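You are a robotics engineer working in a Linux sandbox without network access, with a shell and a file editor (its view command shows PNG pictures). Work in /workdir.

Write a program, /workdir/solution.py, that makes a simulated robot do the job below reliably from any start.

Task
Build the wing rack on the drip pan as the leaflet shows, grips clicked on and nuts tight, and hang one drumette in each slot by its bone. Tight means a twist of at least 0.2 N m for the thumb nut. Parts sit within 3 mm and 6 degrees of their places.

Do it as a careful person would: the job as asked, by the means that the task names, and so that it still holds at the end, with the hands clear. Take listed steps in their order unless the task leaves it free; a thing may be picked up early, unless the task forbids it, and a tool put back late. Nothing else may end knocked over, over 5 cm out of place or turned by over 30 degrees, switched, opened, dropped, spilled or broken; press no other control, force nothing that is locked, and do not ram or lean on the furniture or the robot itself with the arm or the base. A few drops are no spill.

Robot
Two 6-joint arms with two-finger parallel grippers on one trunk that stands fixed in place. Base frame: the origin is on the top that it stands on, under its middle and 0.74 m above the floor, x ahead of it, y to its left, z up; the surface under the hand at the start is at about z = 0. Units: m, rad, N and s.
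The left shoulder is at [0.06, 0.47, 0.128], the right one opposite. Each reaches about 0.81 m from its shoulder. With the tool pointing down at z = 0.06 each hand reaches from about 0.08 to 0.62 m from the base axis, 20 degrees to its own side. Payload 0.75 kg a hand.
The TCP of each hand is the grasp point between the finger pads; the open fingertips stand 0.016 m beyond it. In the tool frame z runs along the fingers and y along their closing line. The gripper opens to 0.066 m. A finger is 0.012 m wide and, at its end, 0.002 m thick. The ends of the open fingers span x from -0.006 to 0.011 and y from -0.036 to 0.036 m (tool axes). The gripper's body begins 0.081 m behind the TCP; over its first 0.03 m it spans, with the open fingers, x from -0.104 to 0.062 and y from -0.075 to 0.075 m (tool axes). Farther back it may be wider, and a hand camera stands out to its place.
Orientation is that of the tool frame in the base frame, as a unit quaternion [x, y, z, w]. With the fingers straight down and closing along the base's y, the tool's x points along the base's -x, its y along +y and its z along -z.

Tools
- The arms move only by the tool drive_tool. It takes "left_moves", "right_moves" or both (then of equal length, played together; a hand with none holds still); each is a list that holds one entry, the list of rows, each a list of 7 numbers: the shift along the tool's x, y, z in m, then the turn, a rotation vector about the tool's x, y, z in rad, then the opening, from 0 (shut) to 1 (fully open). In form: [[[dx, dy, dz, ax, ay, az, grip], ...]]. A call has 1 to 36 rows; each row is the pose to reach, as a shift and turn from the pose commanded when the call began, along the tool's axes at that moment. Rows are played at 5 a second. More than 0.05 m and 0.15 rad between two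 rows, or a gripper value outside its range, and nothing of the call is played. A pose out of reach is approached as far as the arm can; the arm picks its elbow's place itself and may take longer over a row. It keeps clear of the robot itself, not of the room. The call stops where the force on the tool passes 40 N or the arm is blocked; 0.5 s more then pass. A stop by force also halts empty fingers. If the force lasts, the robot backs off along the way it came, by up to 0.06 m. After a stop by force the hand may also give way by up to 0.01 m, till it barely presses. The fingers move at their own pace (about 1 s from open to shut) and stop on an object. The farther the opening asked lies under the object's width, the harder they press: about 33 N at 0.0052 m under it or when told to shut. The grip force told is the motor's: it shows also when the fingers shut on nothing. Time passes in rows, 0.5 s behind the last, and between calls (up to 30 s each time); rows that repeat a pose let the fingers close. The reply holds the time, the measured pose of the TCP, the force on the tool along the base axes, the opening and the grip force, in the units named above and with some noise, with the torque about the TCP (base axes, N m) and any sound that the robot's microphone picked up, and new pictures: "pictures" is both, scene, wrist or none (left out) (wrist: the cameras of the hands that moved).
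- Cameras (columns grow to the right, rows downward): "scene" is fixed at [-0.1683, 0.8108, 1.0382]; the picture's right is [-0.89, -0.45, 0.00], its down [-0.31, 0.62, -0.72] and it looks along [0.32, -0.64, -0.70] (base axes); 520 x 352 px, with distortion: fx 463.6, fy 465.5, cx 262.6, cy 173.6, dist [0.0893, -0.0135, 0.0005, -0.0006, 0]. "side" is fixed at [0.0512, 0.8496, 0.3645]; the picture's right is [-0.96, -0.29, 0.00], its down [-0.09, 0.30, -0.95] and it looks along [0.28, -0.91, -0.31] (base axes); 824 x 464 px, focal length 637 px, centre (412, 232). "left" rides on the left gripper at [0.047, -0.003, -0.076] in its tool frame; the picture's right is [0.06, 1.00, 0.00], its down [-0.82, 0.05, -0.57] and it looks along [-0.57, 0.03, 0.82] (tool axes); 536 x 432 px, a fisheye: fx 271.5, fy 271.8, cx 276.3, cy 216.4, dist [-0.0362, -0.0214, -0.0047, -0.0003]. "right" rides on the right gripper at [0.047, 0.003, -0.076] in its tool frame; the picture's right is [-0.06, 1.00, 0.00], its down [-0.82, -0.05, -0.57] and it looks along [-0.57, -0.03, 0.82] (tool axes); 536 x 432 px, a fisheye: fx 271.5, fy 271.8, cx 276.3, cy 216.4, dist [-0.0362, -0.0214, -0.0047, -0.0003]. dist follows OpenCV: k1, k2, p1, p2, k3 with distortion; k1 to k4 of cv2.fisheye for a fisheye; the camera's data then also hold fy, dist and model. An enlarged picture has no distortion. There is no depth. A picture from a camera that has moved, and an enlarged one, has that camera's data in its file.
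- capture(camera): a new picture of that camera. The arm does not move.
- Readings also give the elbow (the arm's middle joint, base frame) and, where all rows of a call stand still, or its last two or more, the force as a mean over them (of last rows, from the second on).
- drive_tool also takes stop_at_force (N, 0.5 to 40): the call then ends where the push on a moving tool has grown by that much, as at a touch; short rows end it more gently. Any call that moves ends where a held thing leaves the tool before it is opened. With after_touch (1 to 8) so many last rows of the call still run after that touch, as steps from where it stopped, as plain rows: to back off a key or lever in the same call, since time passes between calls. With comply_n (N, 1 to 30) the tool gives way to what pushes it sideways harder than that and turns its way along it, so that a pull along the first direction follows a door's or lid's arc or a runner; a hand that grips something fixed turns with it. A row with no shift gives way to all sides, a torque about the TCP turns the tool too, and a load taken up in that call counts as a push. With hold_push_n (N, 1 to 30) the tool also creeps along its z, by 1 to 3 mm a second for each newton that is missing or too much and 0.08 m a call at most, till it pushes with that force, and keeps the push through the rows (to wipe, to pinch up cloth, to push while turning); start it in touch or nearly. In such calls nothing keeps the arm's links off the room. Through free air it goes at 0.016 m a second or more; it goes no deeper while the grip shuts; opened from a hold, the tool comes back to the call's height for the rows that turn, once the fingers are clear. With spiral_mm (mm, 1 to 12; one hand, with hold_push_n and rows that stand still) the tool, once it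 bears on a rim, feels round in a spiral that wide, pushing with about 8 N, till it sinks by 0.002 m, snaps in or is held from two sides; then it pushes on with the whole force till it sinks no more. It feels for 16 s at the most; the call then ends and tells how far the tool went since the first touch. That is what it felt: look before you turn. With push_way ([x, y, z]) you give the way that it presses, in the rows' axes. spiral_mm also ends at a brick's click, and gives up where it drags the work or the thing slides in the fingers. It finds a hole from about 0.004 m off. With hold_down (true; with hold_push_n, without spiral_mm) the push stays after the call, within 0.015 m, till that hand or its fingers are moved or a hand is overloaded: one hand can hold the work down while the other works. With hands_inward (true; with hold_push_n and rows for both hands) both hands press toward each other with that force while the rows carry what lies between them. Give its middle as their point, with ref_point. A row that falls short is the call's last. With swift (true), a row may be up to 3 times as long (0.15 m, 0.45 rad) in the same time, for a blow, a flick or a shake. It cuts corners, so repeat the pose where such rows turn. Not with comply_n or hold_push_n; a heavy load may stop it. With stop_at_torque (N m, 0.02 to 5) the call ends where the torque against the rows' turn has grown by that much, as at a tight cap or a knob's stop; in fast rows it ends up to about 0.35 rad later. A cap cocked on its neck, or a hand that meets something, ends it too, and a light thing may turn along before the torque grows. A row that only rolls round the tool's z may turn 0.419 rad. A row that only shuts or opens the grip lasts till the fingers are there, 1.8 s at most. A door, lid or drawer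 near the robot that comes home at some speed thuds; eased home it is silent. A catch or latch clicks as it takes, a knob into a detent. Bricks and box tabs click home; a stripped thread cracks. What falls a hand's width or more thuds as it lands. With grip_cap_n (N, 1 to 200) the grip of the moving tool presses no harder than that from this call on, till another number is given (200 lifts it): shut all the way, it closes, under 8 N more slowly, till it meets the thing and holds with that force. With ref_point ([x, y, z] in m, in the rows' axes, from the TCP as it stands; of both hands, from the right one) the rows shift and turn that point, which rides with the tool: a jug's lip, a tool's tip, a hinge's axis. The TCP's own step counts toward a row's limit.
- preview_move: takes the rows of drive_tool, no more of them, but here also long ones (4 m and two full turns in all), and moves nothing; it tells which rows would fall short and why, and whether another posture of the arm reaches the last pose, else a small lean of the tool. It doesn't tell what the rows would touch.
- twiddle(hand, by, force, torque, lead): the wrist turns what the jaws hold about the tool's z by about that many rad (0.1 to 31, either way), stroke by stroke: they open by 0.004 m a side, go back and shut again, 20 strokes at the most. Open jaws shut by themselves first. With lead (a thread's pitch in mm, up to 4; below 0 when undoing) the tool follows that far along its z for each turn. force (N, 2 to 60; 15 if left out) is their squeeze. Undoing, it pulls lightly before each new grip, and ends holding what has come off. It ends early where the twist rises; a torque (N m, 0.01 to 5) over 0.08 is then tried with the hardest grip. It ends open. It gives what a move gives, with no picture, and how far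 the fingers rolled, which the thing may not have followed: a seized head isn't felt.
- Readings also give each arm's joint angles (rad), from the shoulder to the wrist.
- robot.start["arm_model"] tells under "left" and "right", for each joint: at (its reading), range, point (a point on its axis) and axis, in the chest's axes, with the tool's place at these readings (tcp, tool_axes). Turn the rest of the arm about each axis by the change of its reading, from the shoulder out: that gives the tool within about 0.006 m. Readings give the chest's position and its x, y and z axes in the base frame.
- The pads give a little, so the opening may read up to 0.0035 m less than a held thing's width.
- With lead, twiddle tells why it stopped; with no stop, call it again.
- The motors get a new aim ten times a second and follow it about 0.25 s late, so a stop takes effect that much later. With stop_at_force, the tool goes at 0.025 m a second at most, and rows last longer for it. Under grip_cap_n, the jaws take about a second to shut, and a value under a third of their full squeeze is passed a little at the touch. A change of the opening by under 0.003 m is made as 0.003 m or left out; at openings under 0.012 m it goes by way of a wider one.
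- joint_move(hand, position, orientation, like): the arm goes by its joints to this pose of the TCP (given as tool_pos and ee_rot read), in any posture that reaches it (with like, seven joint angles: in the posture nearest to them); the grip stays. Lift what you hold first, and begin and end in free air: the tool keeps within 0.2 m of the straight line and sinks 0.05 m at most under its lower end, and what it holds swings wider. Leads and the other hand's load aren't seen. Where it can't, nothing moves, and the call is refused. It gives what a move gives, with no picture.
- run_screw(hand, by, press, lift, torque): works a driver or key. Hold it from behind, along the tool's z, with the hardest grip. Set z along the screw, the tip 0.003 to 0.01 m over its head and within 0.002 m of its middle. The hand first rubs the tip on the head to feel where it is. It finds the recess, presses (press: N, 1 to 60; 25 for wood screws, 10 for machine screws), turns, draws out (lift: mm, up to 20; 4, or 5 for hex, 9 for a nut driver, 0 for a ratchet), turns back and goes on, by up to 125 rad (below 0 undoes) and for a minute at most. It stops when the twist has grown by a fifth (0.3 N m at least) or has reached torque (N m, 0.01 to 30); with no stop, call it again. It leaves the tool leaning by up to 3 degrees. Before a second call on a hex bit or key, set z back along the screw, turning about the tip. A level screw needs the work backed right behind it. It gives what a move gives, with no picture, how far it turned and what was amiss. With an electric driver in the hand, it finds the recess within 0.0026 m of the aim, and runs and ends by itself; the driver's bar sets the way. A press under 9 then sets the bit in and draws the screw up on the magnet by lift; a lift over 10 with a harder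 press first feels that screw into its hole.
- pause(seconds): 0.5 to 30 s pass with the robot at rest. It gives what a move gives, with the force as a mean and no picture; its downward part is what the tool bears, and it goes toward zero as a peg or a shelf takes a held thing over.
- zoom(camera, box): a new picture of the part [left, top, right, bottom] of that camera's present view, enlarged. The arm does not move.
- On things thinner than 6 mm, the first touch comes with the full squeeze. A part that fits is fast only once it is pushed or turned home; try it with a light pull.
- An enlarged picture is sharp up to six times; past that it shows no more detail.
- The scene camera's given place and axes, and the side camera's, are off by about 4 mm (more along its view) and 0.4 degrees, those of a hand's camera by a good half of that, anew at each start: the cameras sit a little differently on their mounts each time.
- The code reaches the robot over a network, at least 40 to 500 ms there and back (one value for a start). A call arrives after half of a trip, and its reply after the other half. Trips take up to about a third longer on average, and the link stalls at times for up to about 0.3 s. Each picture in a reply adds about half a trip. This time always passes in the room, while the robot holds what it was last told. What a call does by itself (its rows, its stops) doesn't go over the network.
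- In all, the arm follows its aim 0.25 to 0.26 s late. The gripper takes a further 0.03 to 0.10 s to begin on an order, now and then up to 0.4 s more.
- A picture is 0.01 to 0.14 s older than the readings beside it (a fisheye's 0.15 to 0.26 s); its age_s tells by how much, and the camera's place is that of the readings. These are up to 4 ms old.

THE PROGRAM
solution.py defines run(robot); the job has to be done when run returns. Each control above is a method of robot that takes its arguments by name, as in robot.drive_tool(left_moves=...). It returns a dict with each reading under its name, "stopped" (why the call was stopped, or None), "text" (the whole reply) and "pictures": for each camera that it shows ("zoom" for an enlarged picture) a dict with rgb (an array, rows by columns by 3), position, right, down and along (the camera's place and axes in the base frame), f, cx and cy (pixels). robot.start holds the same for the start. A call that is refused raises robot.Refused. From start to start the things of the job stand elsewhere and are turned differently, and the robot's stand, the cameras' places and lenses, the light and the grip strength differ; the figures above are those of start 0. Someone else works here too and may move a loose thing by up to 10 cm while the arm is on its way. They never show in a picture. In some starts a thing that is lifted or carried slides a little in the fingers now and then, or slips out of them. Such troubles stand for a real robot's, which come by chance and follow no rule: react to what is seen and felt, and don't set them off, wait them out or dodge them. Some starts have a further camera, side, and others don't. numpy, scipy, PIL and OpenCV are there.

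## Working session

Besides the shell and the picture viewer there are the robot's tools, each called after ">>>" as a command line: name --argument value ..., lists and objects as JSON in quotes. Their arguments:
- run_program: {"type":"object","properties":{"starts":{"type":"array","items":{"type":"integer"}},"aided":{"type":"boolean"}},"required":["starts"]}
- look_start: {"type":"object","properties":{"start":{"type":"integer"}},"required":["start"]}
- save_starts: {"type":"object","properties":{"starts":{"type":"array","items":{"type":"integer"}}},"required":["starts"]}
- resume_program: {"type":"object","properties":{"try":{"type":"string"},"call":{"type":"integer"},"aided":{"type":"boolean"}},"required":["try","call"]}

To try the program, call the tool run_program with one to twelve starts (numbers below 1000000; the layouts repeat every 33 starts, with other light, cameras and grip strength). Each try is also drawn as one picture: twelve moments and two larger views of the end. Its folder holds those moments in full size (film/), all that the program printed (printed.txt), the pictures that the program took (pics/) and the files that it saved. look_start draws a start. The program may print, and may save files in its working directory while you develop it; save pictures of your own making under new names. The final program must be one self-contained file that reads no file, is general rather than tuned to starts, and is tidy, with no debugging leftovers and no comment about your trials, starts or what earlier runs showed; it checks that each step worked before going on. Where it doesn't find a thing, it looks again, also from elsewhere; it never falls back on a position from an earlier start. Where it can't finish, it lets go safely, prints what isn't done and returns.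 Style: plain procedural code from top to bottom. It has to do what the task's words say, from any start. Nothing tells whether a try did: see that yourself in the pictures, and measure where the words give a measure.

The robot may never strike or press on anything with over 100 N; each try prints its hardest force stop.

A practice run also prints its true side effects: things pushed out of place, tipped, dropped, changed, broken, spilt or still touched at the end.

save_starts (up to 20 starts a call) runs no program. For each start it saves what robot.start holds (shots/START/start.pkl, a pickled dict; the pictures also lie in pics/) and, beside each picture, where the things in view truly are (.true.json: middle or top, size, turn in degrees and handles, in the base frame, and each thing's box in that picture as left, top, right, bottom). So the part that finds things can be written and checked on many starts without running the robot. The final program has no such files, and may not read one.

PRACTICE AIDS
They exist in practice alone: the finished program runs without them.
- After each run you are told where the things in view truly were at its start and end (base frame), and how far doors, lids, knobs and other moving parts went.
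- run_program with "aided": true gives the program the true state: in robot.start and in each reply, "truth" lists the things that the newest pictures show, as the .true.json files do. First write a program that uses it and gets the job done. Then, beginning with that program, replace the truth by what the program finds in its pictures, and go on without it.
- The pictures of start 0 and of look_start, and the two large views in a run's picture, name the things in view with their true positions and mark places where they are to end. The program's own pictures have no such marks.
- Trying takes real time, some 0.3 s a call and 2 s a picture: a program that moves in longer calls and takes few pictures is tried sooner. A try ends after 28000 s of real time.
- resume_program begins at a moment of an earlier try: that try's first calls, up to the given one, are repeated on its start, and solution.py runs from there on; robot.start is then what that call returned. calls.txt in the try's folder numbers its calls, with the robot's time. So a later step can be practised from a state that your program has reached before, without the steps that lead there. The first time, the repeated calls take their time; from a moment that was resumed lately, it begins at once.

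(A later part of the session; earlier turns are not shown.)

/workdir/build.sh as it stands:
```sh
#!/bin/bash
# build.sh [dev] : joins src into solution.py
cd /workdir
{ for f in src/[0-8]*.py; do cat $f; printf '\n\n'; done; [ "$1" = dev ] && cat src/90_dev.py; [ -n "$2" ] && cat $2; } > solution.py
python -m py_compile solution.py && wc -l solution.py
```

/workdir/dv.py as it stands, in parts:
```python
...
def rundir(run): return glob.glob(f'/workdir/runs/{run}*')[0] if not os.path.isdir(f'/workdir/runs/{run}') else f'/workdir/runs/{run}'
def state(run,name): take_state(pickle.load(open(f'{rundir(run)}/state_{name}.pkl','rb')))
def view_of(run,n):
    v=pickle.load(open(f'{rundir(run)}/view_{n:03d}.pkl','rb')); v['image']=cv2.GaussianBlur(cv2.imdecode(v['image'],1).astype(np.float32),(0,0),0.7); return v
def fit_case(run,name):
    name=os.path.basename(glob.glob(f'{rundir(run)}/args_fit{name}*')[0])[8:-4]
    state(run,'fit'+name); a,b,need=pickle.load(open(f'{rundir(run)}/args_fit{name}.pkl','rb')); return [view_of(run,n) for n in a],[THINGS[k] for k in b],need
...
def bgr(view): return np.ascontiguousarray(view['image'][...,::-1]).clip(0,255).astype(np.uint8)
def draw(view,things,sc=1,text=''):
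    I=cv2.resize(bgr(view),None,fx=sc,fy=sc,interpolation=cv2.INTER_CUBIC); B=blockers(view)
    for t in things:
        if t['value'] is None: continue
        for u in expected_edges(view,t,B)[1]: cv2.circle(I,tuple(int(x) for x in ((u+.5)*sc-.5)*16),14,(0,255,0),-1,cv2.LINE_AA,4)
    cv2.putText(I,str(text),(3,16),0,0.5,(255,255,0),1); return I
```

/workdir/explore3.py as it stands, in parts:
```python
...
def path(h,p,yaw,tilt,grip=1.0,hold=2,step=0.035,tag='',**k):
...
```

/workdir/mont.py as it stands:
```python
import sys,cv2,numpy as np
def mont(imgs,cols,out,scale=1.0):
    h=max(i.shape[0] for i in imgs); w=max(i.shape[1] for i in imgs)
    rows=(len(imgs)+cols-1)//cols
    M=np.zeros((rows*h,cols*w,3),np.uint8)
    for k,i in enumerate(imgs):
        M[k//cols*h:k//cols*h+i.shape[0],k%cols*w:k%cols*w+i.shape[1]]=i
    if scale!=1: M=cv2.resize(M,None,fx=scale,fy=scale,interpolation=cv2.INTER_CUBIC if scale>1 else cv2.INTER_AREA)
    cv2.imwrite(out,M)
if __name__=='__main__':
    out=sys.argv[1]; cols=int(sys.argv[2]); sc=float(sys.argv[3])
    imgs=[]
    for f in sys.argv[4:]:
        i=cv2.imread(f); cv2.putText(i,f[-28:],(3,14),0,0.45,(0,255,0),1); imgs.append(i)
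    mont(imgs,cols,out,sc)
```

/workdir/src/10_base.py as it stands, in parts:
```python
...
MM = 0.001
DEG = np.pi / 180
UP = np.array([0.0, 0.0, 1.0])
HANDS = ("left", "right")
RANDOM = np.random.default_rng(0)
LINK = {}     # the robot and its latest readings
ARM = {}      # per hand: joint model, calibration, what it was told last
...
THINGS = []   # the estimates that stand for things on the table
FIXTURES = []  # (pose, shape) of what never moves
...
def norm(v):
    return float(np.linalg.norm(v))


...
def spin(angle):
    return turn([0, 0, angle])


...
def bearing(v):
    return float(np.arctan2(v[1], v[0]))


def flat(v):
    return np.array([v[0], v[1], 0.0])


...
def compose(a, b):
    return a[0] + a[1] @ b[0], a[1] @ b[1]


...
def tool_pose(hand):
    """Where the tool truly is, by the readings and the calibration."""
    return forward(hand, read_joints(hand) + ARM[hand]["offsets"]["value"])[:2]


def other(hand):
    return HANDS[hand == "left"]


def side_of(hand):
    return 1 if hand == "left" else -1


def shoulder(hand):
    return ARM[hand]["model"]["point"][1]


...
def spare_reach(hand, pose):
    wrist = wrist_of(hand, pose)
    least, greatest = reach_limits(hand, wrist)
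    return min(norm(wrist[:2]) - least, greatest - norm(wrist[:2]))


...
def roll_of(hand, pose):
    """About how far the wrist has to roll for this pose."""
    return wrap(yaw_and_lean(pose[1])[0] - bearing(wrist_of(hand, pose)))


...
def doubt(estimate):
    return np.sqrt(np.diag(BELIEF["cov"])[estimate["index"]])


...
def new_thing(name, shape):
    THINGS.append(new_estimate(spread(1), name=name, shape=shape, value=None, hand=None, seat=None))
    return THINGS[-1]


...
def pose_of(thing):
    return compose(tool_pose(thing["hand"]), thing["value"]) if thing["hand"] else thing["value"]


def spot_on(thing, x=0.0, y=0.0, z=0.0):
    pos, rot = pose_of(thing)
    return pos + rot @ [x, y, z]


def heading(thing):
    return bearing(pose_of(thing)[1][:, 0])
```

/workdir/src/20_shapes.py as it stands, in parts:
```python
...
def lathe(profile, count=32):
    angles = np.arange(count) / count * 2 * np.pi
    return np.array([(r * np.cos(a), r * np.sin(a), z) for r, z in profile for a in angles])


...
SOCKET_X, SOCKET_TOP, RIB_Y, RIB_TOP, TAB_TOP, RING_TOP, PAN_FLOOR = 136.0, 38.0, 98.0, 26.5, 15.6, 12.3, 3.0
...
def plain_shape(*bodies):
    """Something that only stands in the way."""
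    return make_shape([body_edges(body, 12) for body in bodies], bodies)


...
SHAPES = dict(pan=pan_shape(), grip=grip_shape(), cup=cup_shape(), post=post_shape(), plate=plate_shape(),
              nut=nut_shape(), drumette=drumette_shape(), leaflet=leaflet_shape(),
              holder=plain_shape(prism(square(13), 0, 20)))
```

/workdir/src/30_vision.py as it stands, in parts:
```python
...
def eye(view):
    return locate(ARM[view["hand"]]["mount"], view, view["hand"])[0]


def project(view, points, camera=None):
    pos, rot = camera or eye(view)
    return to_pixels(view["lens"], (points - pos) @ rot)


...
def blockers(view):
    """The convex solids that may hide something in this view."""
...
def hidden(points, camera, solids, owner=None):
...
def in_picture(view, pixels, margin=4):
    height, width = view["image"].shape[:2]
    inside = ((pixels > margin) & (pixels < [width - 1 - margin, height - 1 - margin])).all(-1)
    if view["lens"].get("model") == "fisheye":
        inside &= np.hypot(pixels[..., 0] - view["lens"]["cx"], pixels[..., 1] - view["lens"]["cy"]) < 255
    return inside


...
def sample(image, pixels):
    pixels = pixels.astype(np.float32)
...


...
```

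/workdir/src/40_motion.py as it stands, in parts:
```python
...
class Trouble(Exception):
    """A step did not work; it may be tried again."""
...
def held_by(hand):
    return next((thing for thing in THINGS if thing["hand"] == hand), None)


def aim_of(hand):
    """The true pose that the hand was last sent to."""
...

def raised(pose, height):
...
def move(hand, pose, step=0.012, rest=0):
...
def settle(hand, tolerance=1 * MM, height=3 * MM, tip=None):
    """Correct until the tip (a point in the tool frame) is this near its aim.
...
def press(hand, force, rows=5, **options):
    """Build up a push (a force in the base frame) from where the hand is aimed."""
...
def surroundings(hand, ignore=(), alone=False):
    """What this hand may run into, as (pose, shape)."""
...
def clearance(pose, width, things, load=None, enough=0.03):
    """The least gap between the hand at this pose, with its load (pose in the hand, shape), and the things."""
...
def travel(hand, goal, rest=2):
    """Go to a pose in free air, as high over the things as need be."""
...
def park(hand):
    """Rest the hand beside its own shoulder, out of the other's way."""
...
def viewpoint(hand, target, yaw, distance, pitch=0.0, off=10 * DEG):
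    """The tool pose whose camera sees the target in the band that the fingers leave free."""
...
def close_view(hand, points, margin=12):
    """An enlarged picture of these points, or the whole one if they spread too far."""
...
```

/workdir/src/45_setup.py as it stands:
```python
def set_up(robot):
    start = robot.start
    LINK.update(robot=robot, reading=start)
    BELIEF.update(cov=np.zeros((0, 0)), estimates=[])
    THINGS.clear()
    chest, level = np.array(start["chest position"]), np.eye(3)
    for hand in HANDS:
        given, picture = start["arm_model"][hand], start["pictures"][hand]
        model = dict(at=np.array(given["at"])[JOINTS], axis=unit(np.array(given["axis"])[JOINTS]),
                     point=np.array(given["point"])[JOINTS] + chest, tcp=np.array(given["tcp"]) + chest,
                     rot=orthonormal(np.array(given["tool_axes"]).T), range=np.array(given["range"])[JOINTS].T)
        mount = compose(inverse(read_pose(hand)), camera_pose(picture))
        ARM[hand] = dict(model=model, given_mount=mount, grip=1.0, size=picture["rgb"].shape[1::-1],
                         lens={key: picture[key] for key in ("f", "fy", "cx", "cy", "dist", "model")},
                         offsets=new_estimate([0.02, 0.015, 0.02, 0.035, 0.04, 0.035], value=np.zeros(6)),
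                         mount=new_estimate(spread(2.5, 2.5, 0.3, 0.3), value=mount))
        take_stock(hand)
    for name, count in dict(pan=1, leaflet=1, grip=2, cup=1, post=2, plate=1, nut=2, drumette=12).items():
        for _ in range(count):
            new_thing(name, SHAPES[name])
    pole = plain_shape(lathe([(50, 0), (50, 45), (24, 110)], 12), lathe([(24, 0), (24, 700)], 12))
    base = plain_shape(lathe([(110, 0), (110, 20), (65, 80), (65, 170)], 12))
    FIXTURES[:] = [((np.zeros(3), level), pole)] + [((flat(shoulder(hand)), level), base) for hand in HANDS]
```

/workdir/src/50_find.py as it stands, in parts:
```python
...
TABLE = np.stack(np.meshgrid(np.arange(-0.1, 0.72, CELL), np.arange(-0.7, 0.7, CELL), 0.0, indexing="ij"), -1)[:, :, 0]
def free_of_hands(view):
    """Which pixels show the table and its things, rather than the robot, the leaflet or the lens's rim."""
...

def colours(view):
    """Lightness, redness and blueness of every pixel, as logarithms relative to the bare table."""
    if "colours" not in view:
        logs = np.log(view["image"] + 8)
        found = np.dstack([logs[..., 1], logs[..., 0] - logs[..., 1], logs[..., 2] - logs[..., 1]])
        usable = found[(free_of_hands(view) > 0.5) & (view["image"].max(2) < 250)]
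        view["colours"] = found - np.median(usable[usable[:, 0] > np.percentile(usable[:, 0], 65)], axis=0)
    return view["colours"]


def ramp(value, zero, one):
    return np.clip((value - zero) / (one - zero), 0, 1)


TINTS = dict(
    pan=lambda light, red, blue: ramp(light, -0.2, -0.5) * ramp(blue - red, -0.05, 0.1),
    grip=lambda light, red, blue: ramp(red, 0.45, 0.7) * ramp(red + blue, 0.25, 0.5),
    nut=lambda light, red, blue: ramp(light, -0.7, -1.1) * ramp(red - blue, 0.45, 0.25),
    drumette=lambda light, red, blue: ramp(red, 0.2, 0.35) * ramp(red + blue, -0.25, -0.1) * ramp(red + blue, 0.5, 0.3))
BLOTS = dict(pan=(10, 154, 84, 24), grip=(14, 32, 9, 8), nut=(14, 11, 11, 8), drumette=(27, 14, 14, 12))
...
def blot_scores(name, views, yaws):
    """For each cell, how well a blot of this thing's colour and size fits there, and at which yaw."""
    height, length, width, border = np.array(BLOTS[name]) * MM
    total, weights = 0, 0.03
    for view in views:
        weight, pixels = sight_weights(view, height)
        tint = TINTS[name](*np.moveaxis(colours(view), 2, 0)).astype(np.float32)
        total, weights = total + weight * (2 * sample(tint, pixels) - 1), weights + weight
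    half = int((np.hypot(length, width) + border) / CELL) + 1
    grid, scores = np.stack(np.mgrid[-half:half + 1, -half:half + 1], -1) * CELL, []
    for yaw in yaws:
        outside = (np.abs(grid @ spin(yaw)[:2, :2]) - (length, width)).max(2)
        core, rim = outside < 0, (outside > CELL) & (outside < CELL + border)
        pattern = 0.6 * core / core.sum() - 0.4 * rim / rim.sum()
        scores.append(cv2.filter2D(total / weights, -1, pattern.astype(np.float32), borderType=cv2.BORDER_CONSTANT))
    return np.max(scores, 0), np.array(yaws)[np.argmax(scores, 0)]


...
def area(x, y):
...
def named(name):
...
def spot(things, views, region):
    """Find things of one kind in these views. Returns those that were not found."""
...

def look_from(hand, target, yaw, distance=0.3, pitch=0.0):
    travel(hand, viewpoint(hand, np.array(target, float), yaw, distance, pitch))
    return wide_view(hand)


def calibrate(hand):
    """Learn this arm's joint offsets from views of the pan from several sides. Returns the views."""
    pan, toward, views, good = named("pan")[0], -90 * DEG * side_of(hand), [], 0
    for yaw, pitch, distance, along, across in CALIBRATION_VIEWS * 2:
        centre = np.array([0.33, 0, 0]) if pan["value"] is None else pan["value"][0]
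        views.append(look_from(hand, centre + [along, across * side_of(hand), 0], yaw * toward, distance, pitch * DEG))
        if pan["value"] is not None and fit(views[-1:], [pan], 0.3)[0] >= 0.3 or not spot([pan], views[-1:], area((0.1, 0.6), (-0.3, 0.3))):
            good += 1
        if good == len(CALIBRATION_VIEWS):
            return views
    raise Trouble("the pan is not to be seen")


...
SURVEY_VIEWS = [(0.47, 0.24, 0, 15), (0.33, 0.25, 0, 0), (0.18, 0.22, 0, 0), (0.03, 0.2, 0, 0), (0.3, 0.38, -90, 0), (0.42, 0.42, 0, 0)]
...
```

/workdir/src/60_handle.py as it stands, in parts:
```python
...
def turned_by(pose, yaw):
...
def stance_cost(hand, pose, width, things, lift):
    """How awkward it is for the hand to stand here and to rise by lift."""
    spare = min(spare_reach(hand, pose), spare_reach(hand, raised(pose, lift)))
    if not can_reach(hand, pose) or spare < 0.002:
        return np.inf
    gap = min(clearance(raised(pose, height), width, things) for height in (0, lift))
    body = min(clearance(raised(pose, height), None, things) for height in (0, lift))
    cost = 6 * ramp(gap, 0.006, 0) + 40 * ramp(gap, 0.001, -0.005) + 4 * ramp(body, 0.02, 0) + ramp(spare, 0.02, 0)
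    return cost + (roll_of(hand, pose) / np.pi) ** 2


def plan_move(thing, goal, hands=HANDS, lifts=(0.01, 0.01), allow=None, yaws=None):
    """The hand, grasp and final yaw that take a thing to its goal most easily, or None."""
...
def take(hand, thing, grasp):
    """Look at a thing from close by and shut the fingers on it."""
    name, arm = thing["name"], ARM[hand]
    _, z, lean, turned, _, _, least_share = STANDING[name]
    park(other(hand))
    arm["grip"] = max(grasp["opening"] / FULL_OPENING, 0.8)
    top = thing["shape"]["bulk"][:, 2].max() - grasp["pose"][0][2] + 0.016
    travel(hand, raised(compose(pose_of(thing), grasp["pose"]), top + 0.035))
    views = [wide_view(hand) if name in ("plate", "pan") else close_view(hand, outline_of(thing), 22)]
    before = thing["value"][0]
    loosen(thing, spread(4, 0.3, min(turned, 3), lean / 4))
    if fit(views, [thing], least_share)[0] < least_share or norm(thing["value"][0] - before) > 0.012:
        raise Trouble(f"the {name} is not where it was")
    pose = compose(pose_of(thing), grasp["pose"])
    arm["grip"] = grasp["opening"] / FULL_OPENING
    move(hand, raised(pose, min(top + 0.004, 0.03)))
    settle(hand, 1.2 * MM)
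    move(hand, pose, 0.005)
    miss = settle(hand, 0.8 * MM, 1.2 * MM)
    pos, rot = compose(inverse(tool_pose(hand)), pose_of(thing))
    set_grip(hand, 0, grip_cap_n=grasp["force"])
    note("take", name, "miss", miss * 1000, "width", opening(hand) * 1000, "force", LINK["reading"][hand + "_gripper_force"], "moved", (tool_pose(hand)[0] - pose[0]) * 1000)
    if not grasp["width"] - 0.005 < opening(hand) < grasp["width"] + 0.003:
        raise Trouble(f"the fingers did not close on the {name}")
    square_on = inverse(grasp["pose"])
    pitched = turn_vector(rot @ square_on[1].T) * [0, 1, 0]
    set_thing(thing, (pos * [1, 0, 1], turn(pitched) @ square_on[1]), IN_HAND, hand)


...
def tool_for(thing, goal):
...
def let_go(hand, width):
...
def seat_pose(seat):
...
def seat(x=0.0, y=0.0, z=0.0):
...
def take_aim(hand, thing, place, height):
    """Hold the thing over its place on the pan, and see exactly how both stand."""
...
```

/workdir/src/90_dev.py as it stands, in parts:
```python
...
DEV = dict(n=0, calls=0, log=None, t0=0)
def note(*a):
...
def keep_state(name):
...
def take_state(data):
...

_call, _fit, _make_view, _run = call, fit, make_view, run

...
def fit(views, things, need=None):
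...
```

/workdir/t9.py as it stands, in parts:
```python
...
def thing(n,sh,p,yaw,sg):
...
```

View /workdir/start0/pics/000_scene.png

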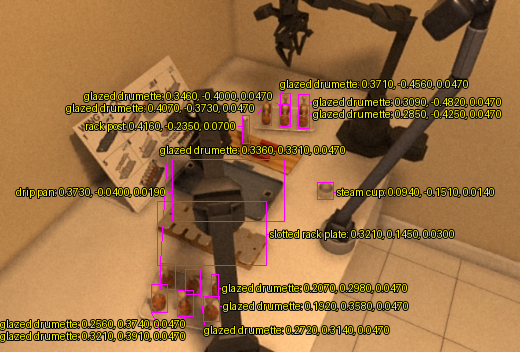

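View /workdir/start0/pics/000_side.png

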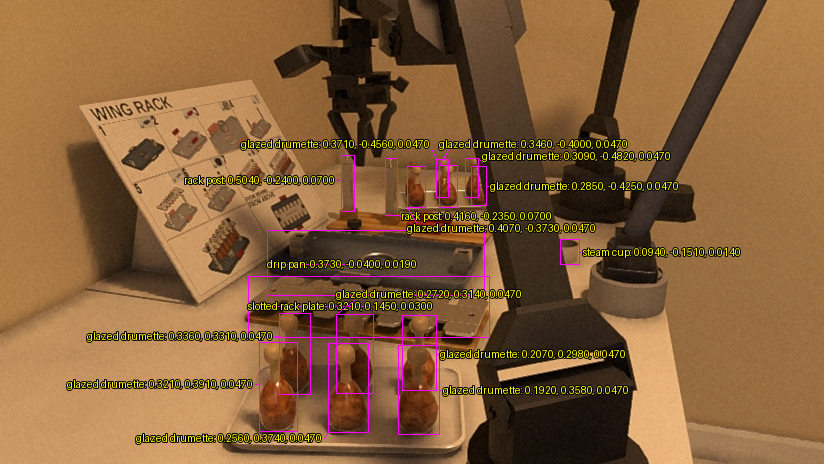

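```bash
cd /workdir && cat > t25.py <<'EOF'
from dv import *
import dv
s=0
run=f'010_start{s}'; state(run,'end'); FIXTURES[:]=[(p,plain_shape(lathe([(50,0),(50,45),(24,110)],12),lathe([(24,0),(24,700)],12)) if k==0 else plain_shape(lathe([(110,0),(110,20),(65,80),(65,170)],12))) for k,(p,_) in enumerate(FIXTURES)]; N=len(glob.glob(rundir(run)+'/view_*')); views=[view_of(run,n) for n in range(1,N+1)]
for name, count in dict(leaflet=1, grip=2, cup=1, post=2, plate=1, nut=2, drumette=12).items():
    for _ in range(count): new_thing(name, SHAPES[name])
x,y,_=THINGS[0]['value'][0]; everywhere = area((-1, 1), (-1, 1))
for name, region in (("leaflet", area((x + 0.14, x + 0.34), (y - 0.12, y + 0.12))), ("grip", everywhere), ("drumette", everywhere),
                         ("plate", area((0.15, 0.5), (y + 0.12, y + 0.32))), ("post", area((0.15, 0.62), (y - 0.33, y - 0.1))),
                         ("nut", everywhere), ("cup", everywhere)):
    for view in views: view.pop("free", None)
    spot(named(name), views, region)
os.makedirs('/workdir/runs/off0',exist_ok=True); os.chdir('/workdir/runs/off0'); keep_state('surveyed')
EOF
python t25.py; cat > t26.py <<'EOF'
from dv import *
state('off0','surveyed')
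for t in THINGS: print(t['name'], t['value'] and t['value'][0]*1000, t['value'] and heading(t)/DEG)
g=named('grip')[0]; hand='right'
things=surroundings(hand,[g],alone=True)
names=[t['name'] for t in THINGS if t['value'] is not None and t is not g]+['f']*3
for grasp in GRASPS['grip'][:8]:
    for lab,pose,w in (('take',compose(pose_of(g),grasp['pose']),grasp['opening']),('put',compose(seat_pose(seat(0,-RIB_Y,TAB_TOP)),grasp['pose']),0.024)):
        print(lab,grasp['pitch'],grasp['opening'],'%.2f'%grasp['cost'],'%.2f'%stance_cost(hand,pose,w,things,0.01),[(n,round(clearance(pose,w,[t])*1000,1)) for n,t in zip(names,things) if clearance(pose,w,[t])<0.029], '%.3f'%spare_reach(hand,pose),'%.0f'%(roll_of(hand,pose)/DEG))
EOF
python t26.py
```

```text
  98  170.0 state surveyed
pan [367.81 -40.83  -0.04] -0.06476398292086998
leaflet [545.97 -37.96   1.71] -1.2346356381864159
grip [ 336.5  -202.89    6.26] -2.113036502937421
grip [ 332.53 -261.36    9.3 ] -2.8649422799581195
cup [  88.86 -150.89    0.08] 2.2560901045833657e-07
post [ 409.49 -234.99    8.19] -4.14629319683499
post [ 498.71 -239.91    8.3 ] -2.712290764267571
plate [315.48 143.9   21.01] -0.16295028816563756
nut [ 465.36 -186.31    8.37] 0.02038536950974029
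nut [ 624.39 -323.99    0.85] -0.009784684228759721
drumette [186.94 356.26   4.67] 0.0011700645428136009
drumette [202.55 296.21   4.68] 0.001097935341932464
drumette [329.31 328.86   4.28] -0.0020020363327977785
drumette [ 302.58 -481.94    5.17] -2.4634147989574132e-05
drumette [250.43 373.11   4.34] 0.00017714363390544657
drumette [ 278.54 -424.99    5.44] 0.000643704220350535
drumette [ 400.35 -374.53    5.12] 9.61553687145494e-06
drumette [266.07 313.06   3.95] 0.0005382722211034307
drumette [314.52 389.79   4.75] 6.81604672133376e-05
drumette [ 339.22 -399.35    5.55] -0.00030875445085308935
drumette [ 362.8  -456.53    5.32] -7.415075335520225e-05
drumette [ 424.68 -433.37    5.43] 0.003854888924361677
take 0 0.034 0.00 50.06 [('pan', np.float64(28.8)), ('grip', np.float64(17.6)), ('post', np.float64(-22.4))] 0.227 -44
put 0 0.034 0.00 4.53 [('pan', np.float64(2.9)), ('post', np.float64(13.2)), ('post', np.float64(17.7))] 0.135 -47
take 0 0.034 0.00 44.23 [('pan', np.float64(28.4)), ('grip', np.float64(17.3)), ('post', np.float64(-4.0))] 0.231 135
put 0 0.034 0.00 5.01 [('pan', np.float64(2.9)), ('post', np.float64(13.1))] 0.139 132
take 10 0.034 0.50 50.07 [('pan', np.float64(28.4)), ('grip', np.float64(14.9)), ('post', np.float64(-7.3))] 0.208 -49
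put 10 0.034 0.50 4.80 [('pan', np.float64(2.7)), ('post', np.float64(12.9))] 0.160 -51
take 10 0.034 0.50 50.60 [('pan', np.float64(28.6)), ('grip', np.float64(15.9)), ('post', np.float64(-15.9))] 0.204 140
put 10 0.034 0.50 5.19 [('pan', np.float64(2.7)), ('post', np.float64(13.4))] 0.114 136
take -10 0.034 0.70 50.05 [('pan', np.float64(28.9)), ('grip', np.float64(16.4)), ('post', np.float64(-34.4))] 0.200 -40
put -10 0.034 0.70 5.01 [('pan', np.float64(2.4)), ('post', np.float64(13.4)), ('post', np.float64(17.9))] 0.110 -44
take -10 0.034 0.70 2.75 [('pan', np.float64(28.0)), ('grip', np.float64(15.6)), ('post', np.float64(8.9))] 0.204 131
put -10 0.034 0.70 5.58 [('pan', np.float64(2.4)), ('post', np.float64(12.8))] 0.163 129
take 20 0.034 1.00 1.96 [('pan', np.float64(28.0)), ('grip', np.float64(13.7)), ('post', np.float64(10.7))] 0.191 -54
put 20 0.034 1.00 4.23 [('pan', np.float64(2.4)), ('post', np.float64(17.2))] 0.183 -54
take 20 0.034 1.00 50.64 [('pan', np.float64(28.8)), ('grip', np.float64(14.4)), ('post', np.float64(-27.1))] 0.177 144
put 20 0.034 1.00 5.60 [('pan', np.float64(2.4)), ('post', np.float64(12.8)), ('post', np.float64(22.3))] 0.089 139
```

```bash
cd /workdir && python - <<'EOF'
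import re
s=open('src/60_handle.py').read()
s=s.replace("cost = 6 * ramp(gap, 0.006, 0) + 40 * ramp(gap, 0.001, -0.005) + 4 * ramp(body, 0.02, 0) + ramp(spare, 0.02, 0)",
"cost = 4 * ramp(gap, 0.006, 0) ** 2 + 40 * ramp(gap, 0.0005, -0.005) + 4 * ramp(body, 0.02, 0) ** 2 + ramp(spare, 0.02, 0)")
open('src/60_handle.py','w').write(s)
EOF
cat > t27.py <<'EOF'
from dv import *
state('off0','surveyed')
for name,place in (('grip',seat(0,-RIB_Y,TAB_TOP)),('grip',seat(0,RIB_Y,TAB_TOP)),('cup',seat(0,0,3))):
    for t in named(name):
        t0=time.time(); p=plan_move(t,seat_pose(place)); print(name,p and (p['hand'],round(p['cost'],1),p['grasp']['pitch'],p['grasp']['opening'],p['grasp']['pose'][0]*1000,p['yaw']/DEG),'%.1fs'%(time.time()-t0))
EOF
python t27.py; ./build.sh dev
```

```text
grip ('right', np.float64(3.6), 20, 0.034, array([-0.94,  0.  , 22.36]), np.float64(0.0)) 0.4s
grip ('right', np.float64(3.0), 20, 0.034, array([-0.94,  0.  , 22.36]), np.float64(0.0)) 0.3s
grip ('right', np.float64(3.7), 30, 0.034, array([-2.9 ,  0.  , 22.03]), np.float64(0.0)) 0.3s
grip ('right', np.float64(3.4), 20, 0.034, array([-0.94,  0.  , 22.36]), np.float64(0.0)) 0.3s
cup ('right', np.float64(0.2), 0, 0.062, array([ 1.5,  2.6, 30. ]), np.float64(0.0)) 0.3s
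1490 solution.py
```

>>> run_program --starts '[0]'

```text
start 0: the program ran to its end; ended at 146 s after 64 calls; force stops 0; side effects: none; picture: runs/011_start0/film.png
truly, at the start (base frame, m): drip pan middle [0.373, -0.04, 0.019], turned -90.0 degrees; steam cup middle [0.094, -0.151, 0.014], turned -116.0 degrees; rack post middle [0.416, -0.235, 0.07], turned -93.0 degrees; rack post middle [0.504, -0.24, 0.07], turned -93.0 degrees; slotted rack plate middle [0.321, 0.145, 0.03], turned -90.0 degrees; glazed drumette middle [0.192, 0.358, 0.047], turned 104.0 degrees; glazed drumette middle [0.207, 0.298, 0.047], turned 171.0 degrees; glazed drumette middle [0.256, 0.374, 0.047], turned -122.0 degrees; glazed drumette middle [0.272, 0.314, 0.047], turned -55.0 degrees; glazed drumette middle [0.321, 0.391, 0.047], turned 12.0 degrees; glazed drumette middle [0.336, 0.331, 0.047], turned 79.0 degrees; glazed drumette middle [0.285, -0.425, 0.047], turned 144.0 degrees; glazed drumette middle [0.309, -0.482, 0.047], turned -149.0 degrees; glazed drumette middle [0.346, -0.4, 0.047], turned -82.0 degrees; glazed drumette middle [0.371, -0.456, 0.047], turned -15.0 degrees; glazed drumette middle [0.407, -0.373, 0.047], turned 52.0 degrees
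truly, at the end (base frame, m): drip pan middle [0.373, -0.04, 0.019], turned -90.0 degrees; steam cup middle [0.094, -0.151, 0.014], turned -116.0 degrees; rack post middle [0.416, -0.235, 0.07], turned -93.0 degrees; rack post middle [0.504, -0.24, 0.07], turned -93.0 degrees; slotted rack plate middle [0.321, 0.145, 0.03], turned -90.0 degrees; glazed drumette middle [0.192, 0.358, 0.047], turned 104.0 degrees; glazed drumette middle [0.207, 0.298, 0.047], turned 171.0 degrees; glazed drumette middle [0.256, 0.374, 0.047], turned -122.0 degrees; glazed drumette middle [0.272, 0.314, 0.047], turned -55.0 degrees; glazed drumette middle [0.321, 0.391, 0.047], turned 12.0 degrees; glazed drumette middle [0.336, 0.331, 0.047], turned 79.0 degrees; glazed drumette middle [0.285, -0.425, 0.047], turned 144.0 degrees; glazed drumette middle [0.309, -0.482, 0.047], turned -149.0 degrees; glazed drumette middle [0.346, -0.4, 0.047], turned -82.0 degrees; glazed drumette middle [0.371, -0.456, 0.047], turned -15.0 degrees; glazed drumette middle [0.407, -0.373, 0.047], turned 52.0 degrees
readable True /workdir/runs/011_start0
Traceback (most recent call last):
  File "solution.py", line 1485, in run
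    _run(robot)
    ~~~~^^^^^^^
  File "solution.py", line 1374, in run
    take(hand, grip, plan["grasp"])
    ~~~~^^^^^^^^^^^^^^^^^^^^^^^^^^^
  File "solution.py", line 1299, in take
    raise Trouble(f"the {name} is not where it was")
<run_path>.Trouble: the grip is not where it was
```

```bash
cd /workdir/runs/011_start0 && tail -12 log.txt | cut -c1-400; grep -n "missing" log.txt | cut -c1-300; ls fit_* | tail -3; tail -8 calls.txt | cut -c1-200
```

```text
  File "solution.py", line 1485, in run
    _run(robot)
    ~~~~^^^^^^^
  File "solution.py", line 1374, in run
    take(hand, grip, plan["grasp"])
    ~~~~^^^^^^^^^^^^^^^^^^^^^^^^^^^
  File "solution.py", line 1299, in take
    raise Trouble(f"the {name} is not where it was")
<run_path>.Trouble: the grip is not where it was

  64  145.8 end real 230.73 cpu 53.73
  64  145.8 state end
30:  62  109.0 leaflet missing 0 [(array([546. , -38.5,   1.9]), -1)]
33:  62  109.0 grip missing 0 [(array([ 336.4, -202.6,    7.1]), -3), (array([ 334. , -264.4,    5.4]), -2)]
46:  62  109.0 drumette missing 0 [(array([187.1, 355.8,   5. ]), 0), (array([200.4, 295.7,   6.4]), 0), (array([329.2, 329.3,   4.6]), 0), (array([ 302. , -483.2,    4.8]), 0), (array([ 397.9, -374.4,    5.3]), 0), (array([251. , 373.5,   4.1]), 0), (array([265.8, 313.4,   3.5]), 0), (array([315.6,
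48:  62  109.0 plate missing 0 [(array([315. , 143.3,  21.1]), 0)]
51:  62  109.0 post missing 0 [(array([ 409.6, -236.1,    8.6]), -2), (array([ 497.8, -240.3,    9.1]), -2)]
54:  62  109.0 nut missing 0 [(array([ 465. , -186.2,    8.5]), 0), (array([ 622.8, -323.8,    1.9]), 0)]
56:  62  109.0 cup missing 0 [(array([  88.4, -151.2,    0. ]), 0)]
fit_028_39_027.jpg
fit_028_39_028.jpg
fit_029_50_029.jpg
57 98.8 s capture
58 102.8 s drive_tool
59 102.9 s capture
60 106.9 s drive_tool
61 107.0 s capture
62 109.0 s drive_tool
63 145.8 s drive_tool
64 146.0 s zoom
```

```bash
cd /workdir/runs/011_start0 && grep -n "029_50" log.txt | cut -c1-300; python - <<'EOF'
import sys; sys.path.insert(0,'/workdir')
from dv import *
v,t,need=fit_case('011','029')
mont([bgr(v[0]),draw(v[0],t)],2,'/workdir/v/a.png',1.0)
print(v[0]['image'].shape, doubt(t[0])*1000)
EOF
```

```text
61:  64  145.8 fit 029_50 grip 0.36 d[-0.8 12.   0.6] r[ 0.5  0.3 -0.6] 
(536, 536, 3) [ 4.03  4.05  0.96 26.9  31.21 53.94]
```

View /workdir/v/a.png

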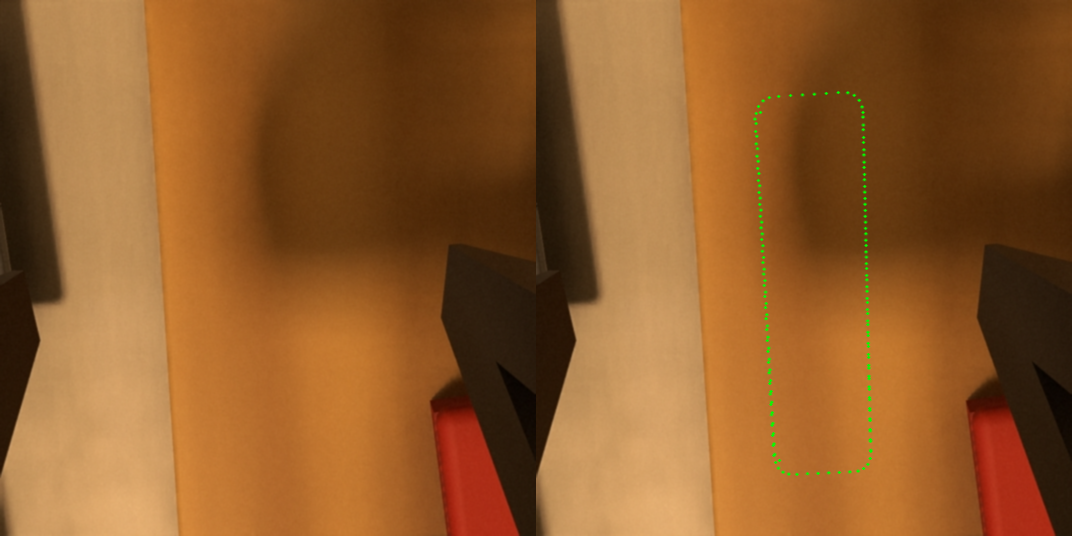

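View /workdir/runs/011_start0/film.png

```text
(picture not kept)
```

```bash
cd /workdir/runs/011_start0 && ls film pics | head -60; python - <<'EOF'
import sys; sys.path.insert(0,'/workdir')
from dv import *
state('011','surveyed')
mont([draw(view_of('011',n),named('grip')) for n in (1,9,10,11)],2,'/workdir/v/a.png',1.3)
EOF
```

```text
film:
00_0s.png
01_14s.png
02_21s.png
03_35s.png
04_40s.png
05_56s.png
06_61s.png
07_77s.png
08_85s.png
09_99s.png
10_107s.png
11_146s.png

pics:
000_left.json
000_left.png
000_right.json
000_right.png
000_scene.json
000_scene.png
000_side.json
000_side.png
007_right.json
007_right.png
010_right.json
010_right.png
012_right.json
012_right.png
015_right.json
015_right.png
018_right.json
018_right.png
020_right.json
020_right.png
023_right.json
023_right.png
025_right.json
025_right.png
028_right.json
028_right.png
030_right.json
030_right.png
032_right.json
032_right.png
035_right.json
035_right.png
037_right.json
037_right.png
040_right.json
040_right.png
044_left.json
044_left.png
046_left.json
046_left.png
049_left.json
049_left.png
051_left.json
051_left.png
054_left.json
```

View /workdir/v/a.png

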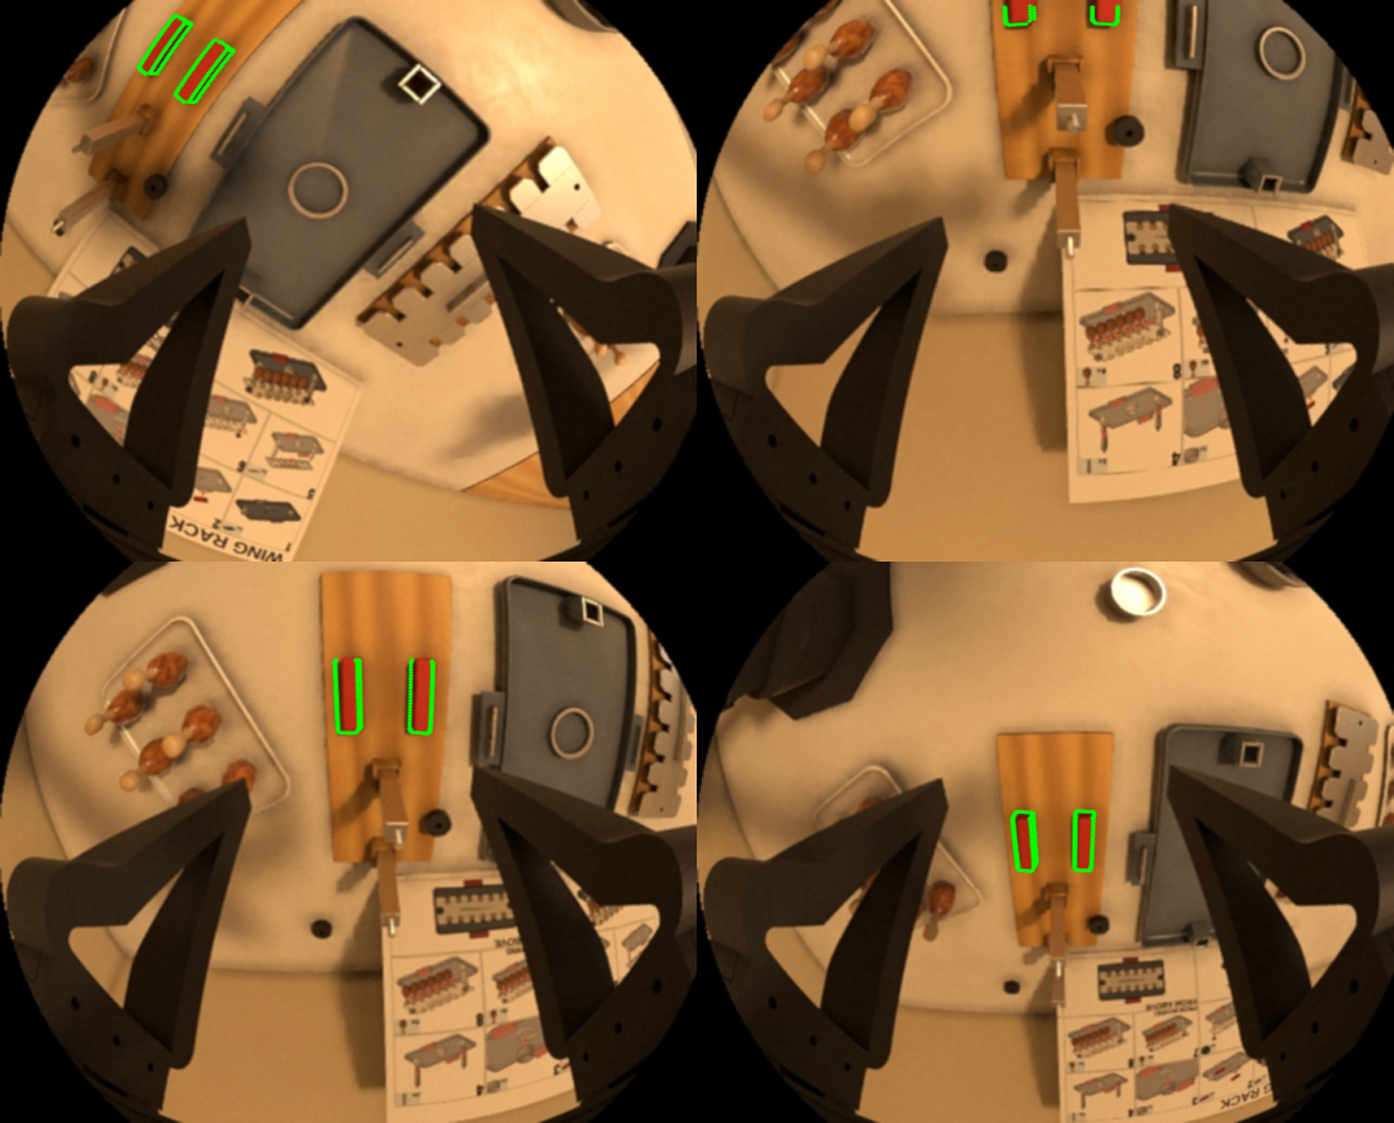

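```bash
cd /workdir && python - <<'EOF'
from dv import *
state('011','surveyed')
for n in range(1,29):
    v=view_of('011',n); logs=np.log(v['image']+8); found=np.dstack([logs[..., 1], logs[..., 0] - logs[..., 1], logs[..., 2] - logs[..., 1]])
    print(n,v['hand'],(found-colours(v))[0,0])
EOF
```

```text
1 right [ 5.16  0.27 -0.43]
2 right [ 5.13  0.27 -0.42]
3 right [ 5.2   0.25 -0.37]
4 right [ 4.86  0.26 -0.4 ]
5 right [ 4.86  0.29 -0.45]
6 right [ 5.12  0.28 -0.45]
7 right [ 5.06  0.27 -0.43]
8 right [ 4.81  0.28 -0.44]
9 right [ 5.06  0.29 -0.46]
10 right [ 5.07  0.28 -0.46]
11 right [ 5.17  0.27 -0.44]
12 right [ 5.19  0.27 -0.44]
13 right [ 5.17  0.27 -0.43]
14 right [ 5.17  0.28 -0.47]
15 left [ 5.09  0.3  -0.41]
16 left [ 5.    0.3  -0.42]
17 left [ 5.    0.3  -0.41]
18 left [ 4.63  0.3  -0.41]
19 left [ 4.89  0.31 -0.42]
20 left [ 5.14  0.29 -0.4 ]
21 left [ 5.05  0.3  -0.41]
22 left [ 4.96  0.3  -0.42]
23 left [ 5.06  0.29 -0.4 ]
24 left [ 5.04  0.29 -0.4 ]
25 left [ 5.14  0.28 -0.4 ]
26 left [ 5.21  0.27 -0.39]
27 left [ 5.07  0.29 -0.4 ]
28 left [ 5.11  0.29 -0.4 ]
```

```bash
cd /workdir && python - <<'EOF'
s=open('src/50_find.py').read()
s=s.replace('''def colours(view):
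    """Lightness, redness and blueness of every pixel, as logarithms relative to the bare table."""
    if "colours" not in view:
        logs = np.log(view["image"] + 8)
        found = np.dstack([logs[..., 1], logs[..., 0] - logs[..., 1], logs[..., 2] - logs[..., 1]])
        usable = found[(free_of_hands(view) > 0.5) & (view["image"].max(2) < 250)]
        view["colours"] = found - np.median(usable[usable[:, 0] > np.percentile(usable[:, 0], 65)], axis=0)
    return view["colours"]
''','''def colours(view):
    """Lightness, redness and blueness of every pixel, as logarithms."""
    logs = np.log(view["image"] + 8)
    return np.dstack([logs[..., 1], logs[..., 0] - logs[..., 1], logs[..., 2] - logs[..., 1]])


def learn_table_colour(view):
    usable = colours(view)[(free_of_hands(view) > 0.5) & (view["image"].max(2) < 250)]
    ARM[view["hand"]]["table"].append(np.median(usable[usable[:, 0] > np.percentile(usable[:, 0], 65)], axis=0))


def tint_of(name, view):
    """How much each pixel looks like this kind, by its colour relative to the bare table."""
    relative = colours(view) - np.median(ARM[view["hand"]]["table"], axis=0)
    return TINTS[name](*np.moveaxis(relative, 2, 0)).astype(np.float32)
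''')
s=s.replace('''        tint = TINTS[name](*np.moveaxis(colours(view), 2, 0)).astype(np.float32)
        total, weights = total + weight * (2 * sample(tint, pixels) - 1), weights + weight''','''        total, weights = total + weight * (2 * sample(tint_of(name, view), pixels) - 1), weights + weight''')
s=s.replace('''        if pan["value"] is not None and fit(views[-1:], [pan], 0.3)[0] >= 0.3 or''','''        learn_table_colour(views[-1])
        if pan["value"] is not None and fit(views[-1:], [pan], 0.3)[0] >= 0.3 or''')
s=s.replace('''def look_from(''','''def looks_right(view, thing):
    """Whether a thing's colour shows where it is believed to be."""
    if thing["name"] not in ("grip", "nut", "drumette"):
        return True
    height, length, width, _ = np.array(BLOTS[thing["name"]]) * MM
    points = np.array([spot_on(thing, x * length, y * width, height) for x in (-0.7, -0.35, 0.35, 0.7) for y in (-0.5, 0, 0.5)])
    pixels, solids = project(view, points), [solid for solid in blockers(view) if solid[0] is not thing]
    seen = in_picture(view, pixels) & ~hidden(points, eye(view)[0], solids)
    return seen.sum() < 3 or sample(tint_of(thing["name"], view), pixels[None])[0, seen].mean() > 0.4


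def look_from(''')
s+='''

def around(point, radius):
    return np.linalg.norm(TABLE - flat(point), axis=2) < radius


def find_again(thing):
    """Search for a thing round the place where it was last, then all over the table."""
    if thing["value"] is not None:
        centre = flat(pose_of(thing)[0])
        hand = min(HANDS, key=lambda hand: norm(centre - shoulder(hand)) + (held_by(hand) is not None))
        thing["value"] = thing["hand"] = None
        park(other(hand))
        views, yaw = [], bearing(centre - shoulder(hand))
        for ahead, swing in ((0.03, 0), (-0.06, 0), (0, 1.3), (0, -1.3)):
            views.append(look_from(hand, centre + spin(yaw) @ [ahead, 0, 0], yaw + swing, 0.28, 10 * DEG))
            if len(views) > 1 and not spot([thing], views, around(centre, 0.14)):
                return
    if spot([thing], look_all_over(), around(np.zeros(3), 1)):
        raise Trouble(f"a {thing['name']} is not to be seen")


def look_all_over():
    views = []
    for hand in HANDS:
        park(other(hand))
        for x, y, yaw, pitch in SURVEY_VIEWS + [(0.38, 0.03, -60, 15), (0.15, 0.03, -60, 0)]:
            target = np.array([x, y * side_of(hand), 0]) + RANDOM.uniform(-0.03, 0.03, 3) * [1, 1, 0]
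            views.append(look_from(hand, target, yaw * side_of(hand) * DEG, 0.32, pitch * DEG))
    return views
'''
open('src/50_find.py','w').write(s)
s=open('src/45_setup.py').read()
s=s.replace("grip=1.0, size","grip=1.0, table=[], size")
open('src/45_setup.py','w').write(s)
s=open('src/60_handle.py').read()
s=s.replace('''    if fit(views, [thing], least_share)[0] < least_share or norm(thing["value"][0] - before) > 0.012:''','''    if fit(views, [thing], least_share)[0] < least_share or norm(thing["value"][0] - before) > 0.012 or not looks_right(views[0], thing):''')
open('src/60_handle.py','w').write(s)
s=open('src/90_dev.py').read()
s=s.replace('''_call, _fit,''','''def resume(robot, run, name):
    import glob
    LINK["robot"] = robot
    take_state(pickle.load(open(glob.glob("/workdir/runs/%s*/state_%s.pkl" % (run, name))[0], "rb")))
    DEV["n"] = 100 * (len(glob.glob("/workdir/runs/*")) % 9 + 1) * 0


_call, _fit,''')
open('src/90_dev.py','w').write(s)
EOF
cat > x.py <<'EOF'
def watch(hand, point, radius=0.06):
    return close_view(hand, point + radius * np.array([[1, 1, 1], [-1, -1, -0.5], [1, -1, 0], [-1, 1, 0]]))


def _run(robot):
    resume(robot, "011", "end")
    ARM["right"]["table"] = [np.array([5.1, .27, -.44])]; ARM["left"]["table"] = [np.array([5.07, .29, -.41])]
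    pan = named("pan")[0]
    place = seat(0, -RIB_Y, TAB_TOP)
    grip = named("grip")[0]
    find_again(grip)
    keep_state("found")
    plan = plan_move(grip, seat_pose(place))
    note(plan)
    hand = plan["hand"]
    place = turned_by(place, plan["yaw"])
    take(hand, grip, plan["grasp"])
    keep_state("taken")
    move(hand, raised(aim_of(hand), 0.02))
    take_aim(hand, grip, place, 0.035)
    travel("left", viewpoint("left", spot_on(pan, 0, -0.09, 0.02), -50 * DEG, 0.26, 40 * DEG, 25 * DEG))
    keep_state("aimed")
    goal = tool_for(grip, seat_pose(place))
    move(hand, raised(goal, 0.015))
    note("settled", settle(hand, 0.5 * MM, 1.5 * MM) * 1000)
    watch("left", spot_on(pan, 0, -0.09, 0.02))
    move(hand, raised(goal, 0.004), 0.003)
    note("down", (tool_pose(hand)[0] - goal[0]) * 1000, LINK["reading"][hand + "_ft_force"])
    watch("left", spot_on(pan, 0, -0.09, 0.02))
    for force in (3, 6, 9, 12, 16, 20, 25):
        press(hand, -force * UP, 3)
        note("press", force, (tool_pose(hand)[0] - goal[0]) * 1000, LINK["reading"][hand + "_ft_force"])
        watch("left", spot_on(pan, 0, -0.09, 0.02))
        if tool_pose(hand)[0][2] - goal[0][2] < -0.005:
            break
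    press(hand, 0 * UP)
    let_go(hand, 0.026)
    move(hand, raised(goal, 0.04))
    watch("left", spot_on(pan, 0, -0.09, 0.02))
    watch(hand, spot_on(pan, 0, -0.09, 0.02))
EOF
./build.sh dev x.py
```

```text
1585 solution.py
```

>>> resume_program --try "011_start0" --call 64

```text
start 0: the program ran to its end; ended at 205 s after 48 calls; force stops 0; side effects: none; picture: runs/012_start0/film.png
truly, at the start (base frame, m): drip pan middle [0.373, -0.04, 0.019], turned -90.0 degrees; steam cup middle [0.094, -0.151, 0.014], turned -116.0 degrees; rack post middle [0.416, -0.235, 0.07], turned -93.0 degrees; rack post middle [0.504, -0.24, 0.07], turned -93.0 degrees; slotted rack plate middle [0.321, 0.145, 0.03], turned -90.0 degrees; glazed drumette middle [0.192, 0.358, 0.047], turned 104.0 degrees; glazed drumette middle [0.207, 0.298, 0.047], turned 171.0 degrees; glazed drumette middle [0.256, 0.374, 0.047], turned -122.0 degrees; glazed drumette middle [0.272, 0.314, 0.047], turned -55.0 degrees; glazed drumette middle [0.321, 0.391, 0.047], turned 12.0 degrees; glazed drumette middle [0.336, 0.331, 0.047], turned 79.0 degrees; glazed drumette middle [0.285, -0.425, 0.047], turned 144.0 degrees; glazed drumette middle [0.309, -0.482, 0.047], turned -149.0 degrees; glazed drumette middle [0.346, -0.4, 0.047], turned -82.0 degrees; glazed drumette middle [0.371, -0.456, 0.047], turned -15.0 degrees; glazed drumette middle [0.407, -0.373, 0.047], turned 52.0 degrees
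truly, at the end (base frame, m): drip pan middle [0.373, -0.04, 0.019], turned -90.0 degrees; steam cup middle [0.094, -0.151, 0.014], turned -116.0 degrees; rack post middle [0.416, -0.235, 0.07], turned -93.0 degrees; rack post middle [0.504, -0.24, 0.07], turned -93.0 degrees; slotted rack plate middle [0.321, 0.145, 0.03], turned -90.0 degrees; glazed drumette middle [0.192, 0.358, 0.047], turned 104.0 degrees; glazed drumette middle [0.207, 0.298, 0.047], turned 171.0 degrees; glazed drumette middle [0.256, 0.374, 0.047], turned -122.0 degrees; glazed drumette middle [0.272, 0.314, 0.047], turned -55.0 degrees; glazed drumette middle [0.321, 0.391, 0.047], turned 12.0 degrees; glazed drumette middle [0.336, 0.331, 0.047], turned 79.0 degrees; glazed drumette middle [0.285, -0.425, 0.047], turned 144.0 degrees; glazed drumette middle [0.309, -0.482, 0.047], turned -149.0 degrees; glazed drumette middle [0.346, -0.4, 0.047], turned -82.0 degrees; glazed drumette middle [0.371, -0.456, 0.047], turned -15.0 degrees; glazed drumette middle [0.407, -0.373, 0.047], turned 52.0 degrees
```

```bash
cd /workdir/runs/012_start0 && cut -c1-330 log.txt; tail -3 calls.txt; ls view_* | tr '\n' ' '; python - <<'EOF'
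import sys; sys.path.insert(0,'/workdir')
from dv import *
N=len(glob.glob('/workdir/runs/012_start0/view_*'))
mont([cv2.resize(bgr(view_of('012',n)),(400,400)) for n in range(3,N+1)],4,'/workdir/v/a.png',1.0)
EOF
```

```text
  68  153.4 fit 001_1 grip 0.57 d[ 0.5 -0.1 -0.8] r[-6.6 -2.6  2.9] 
  68  153.4 state found
  68  153.4 {'cost': np.float64(1.948581114130579), 'hand': 'right', 'grasp': {'pose': (array([0., 0., 0.]), array([[-1.,  0.,  0.],
       [ 0.,  1.,  0.],
       [ 0.,  0., -1.]])), 'pitch': 0, 'width': 0.0183, 'opening': 0.034, 'force': 200, 'cost': 0.0}, 'yaw': np.float64(0.0)}
  70  157.3 fit 003_2 grip 0.33 d[-0.8 -0.9  3.9] r[-0.1  0.1  1.4] 
  76  164.9 take grip miss [-0.4  0.7 -1.1] width 16.60 force 33.80 moved [ 0.4 -0.9  2.1]
  76  164.9 state taken
  80  171.2 fit 005_3 pan 0.71 d[-0.1 -0.1  0. ] r[ 0.  -0.  -0.1] grip 0.67 d[0.4 1.2 0.4] r[ 0.8  0.9 -0.3] 
  81  176.4 state aimed
  90  186.2 settled [ 0.4 -0.7 -1.6]
  92  187.8 down [1.5 0.2 8.7] [-0.7, 0.7, 6.9]
  94  189.5 press 3 [ 0.1 -0.5  2.9] [-1.0, 0.9, 1.6]
  96  191.1 press 6 [ 0.1 -0.5  1.9] [1.6, 2.8, 6.8]
  98  192.9 press 9 [ 0.1 -0.5  1.7] [1.0, 2.1, 8.4]
 100  194.5 press 12 [ 0.  -0.6  1.6] [1.0, 2.7, 10.4]
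 102  196.2 press 16 [-0.2 -0.6  1.4] [1.4, 2.7, 13.7]
 104  197.9   * drive_tool None heard: snap
 104  197.9 press 20 [-0.4 -0.2 -0. ] [1.7, 2.5, 16.0]
 106  199.5 press 25 [-0.4 -0.1 -0.1] [2.6, 3.7, 22.5]
 112  204.4 end real 103.31 cpu 3.22
 112  204.4 state end
110 204.4 s drive_tool
111 204.6 s zoom
112 204.8 s zoom
view_001.pkl view_002.pkl view_003.pkl view_004.pkl view_005.pkl view_006.pkl view_007.pkl view_008.pkl view_009.pkl view_010.pkl view_011.pkl view_012.pkl view_013.pkl view_014.pkl view_015.pkl view_016.pkl 
```

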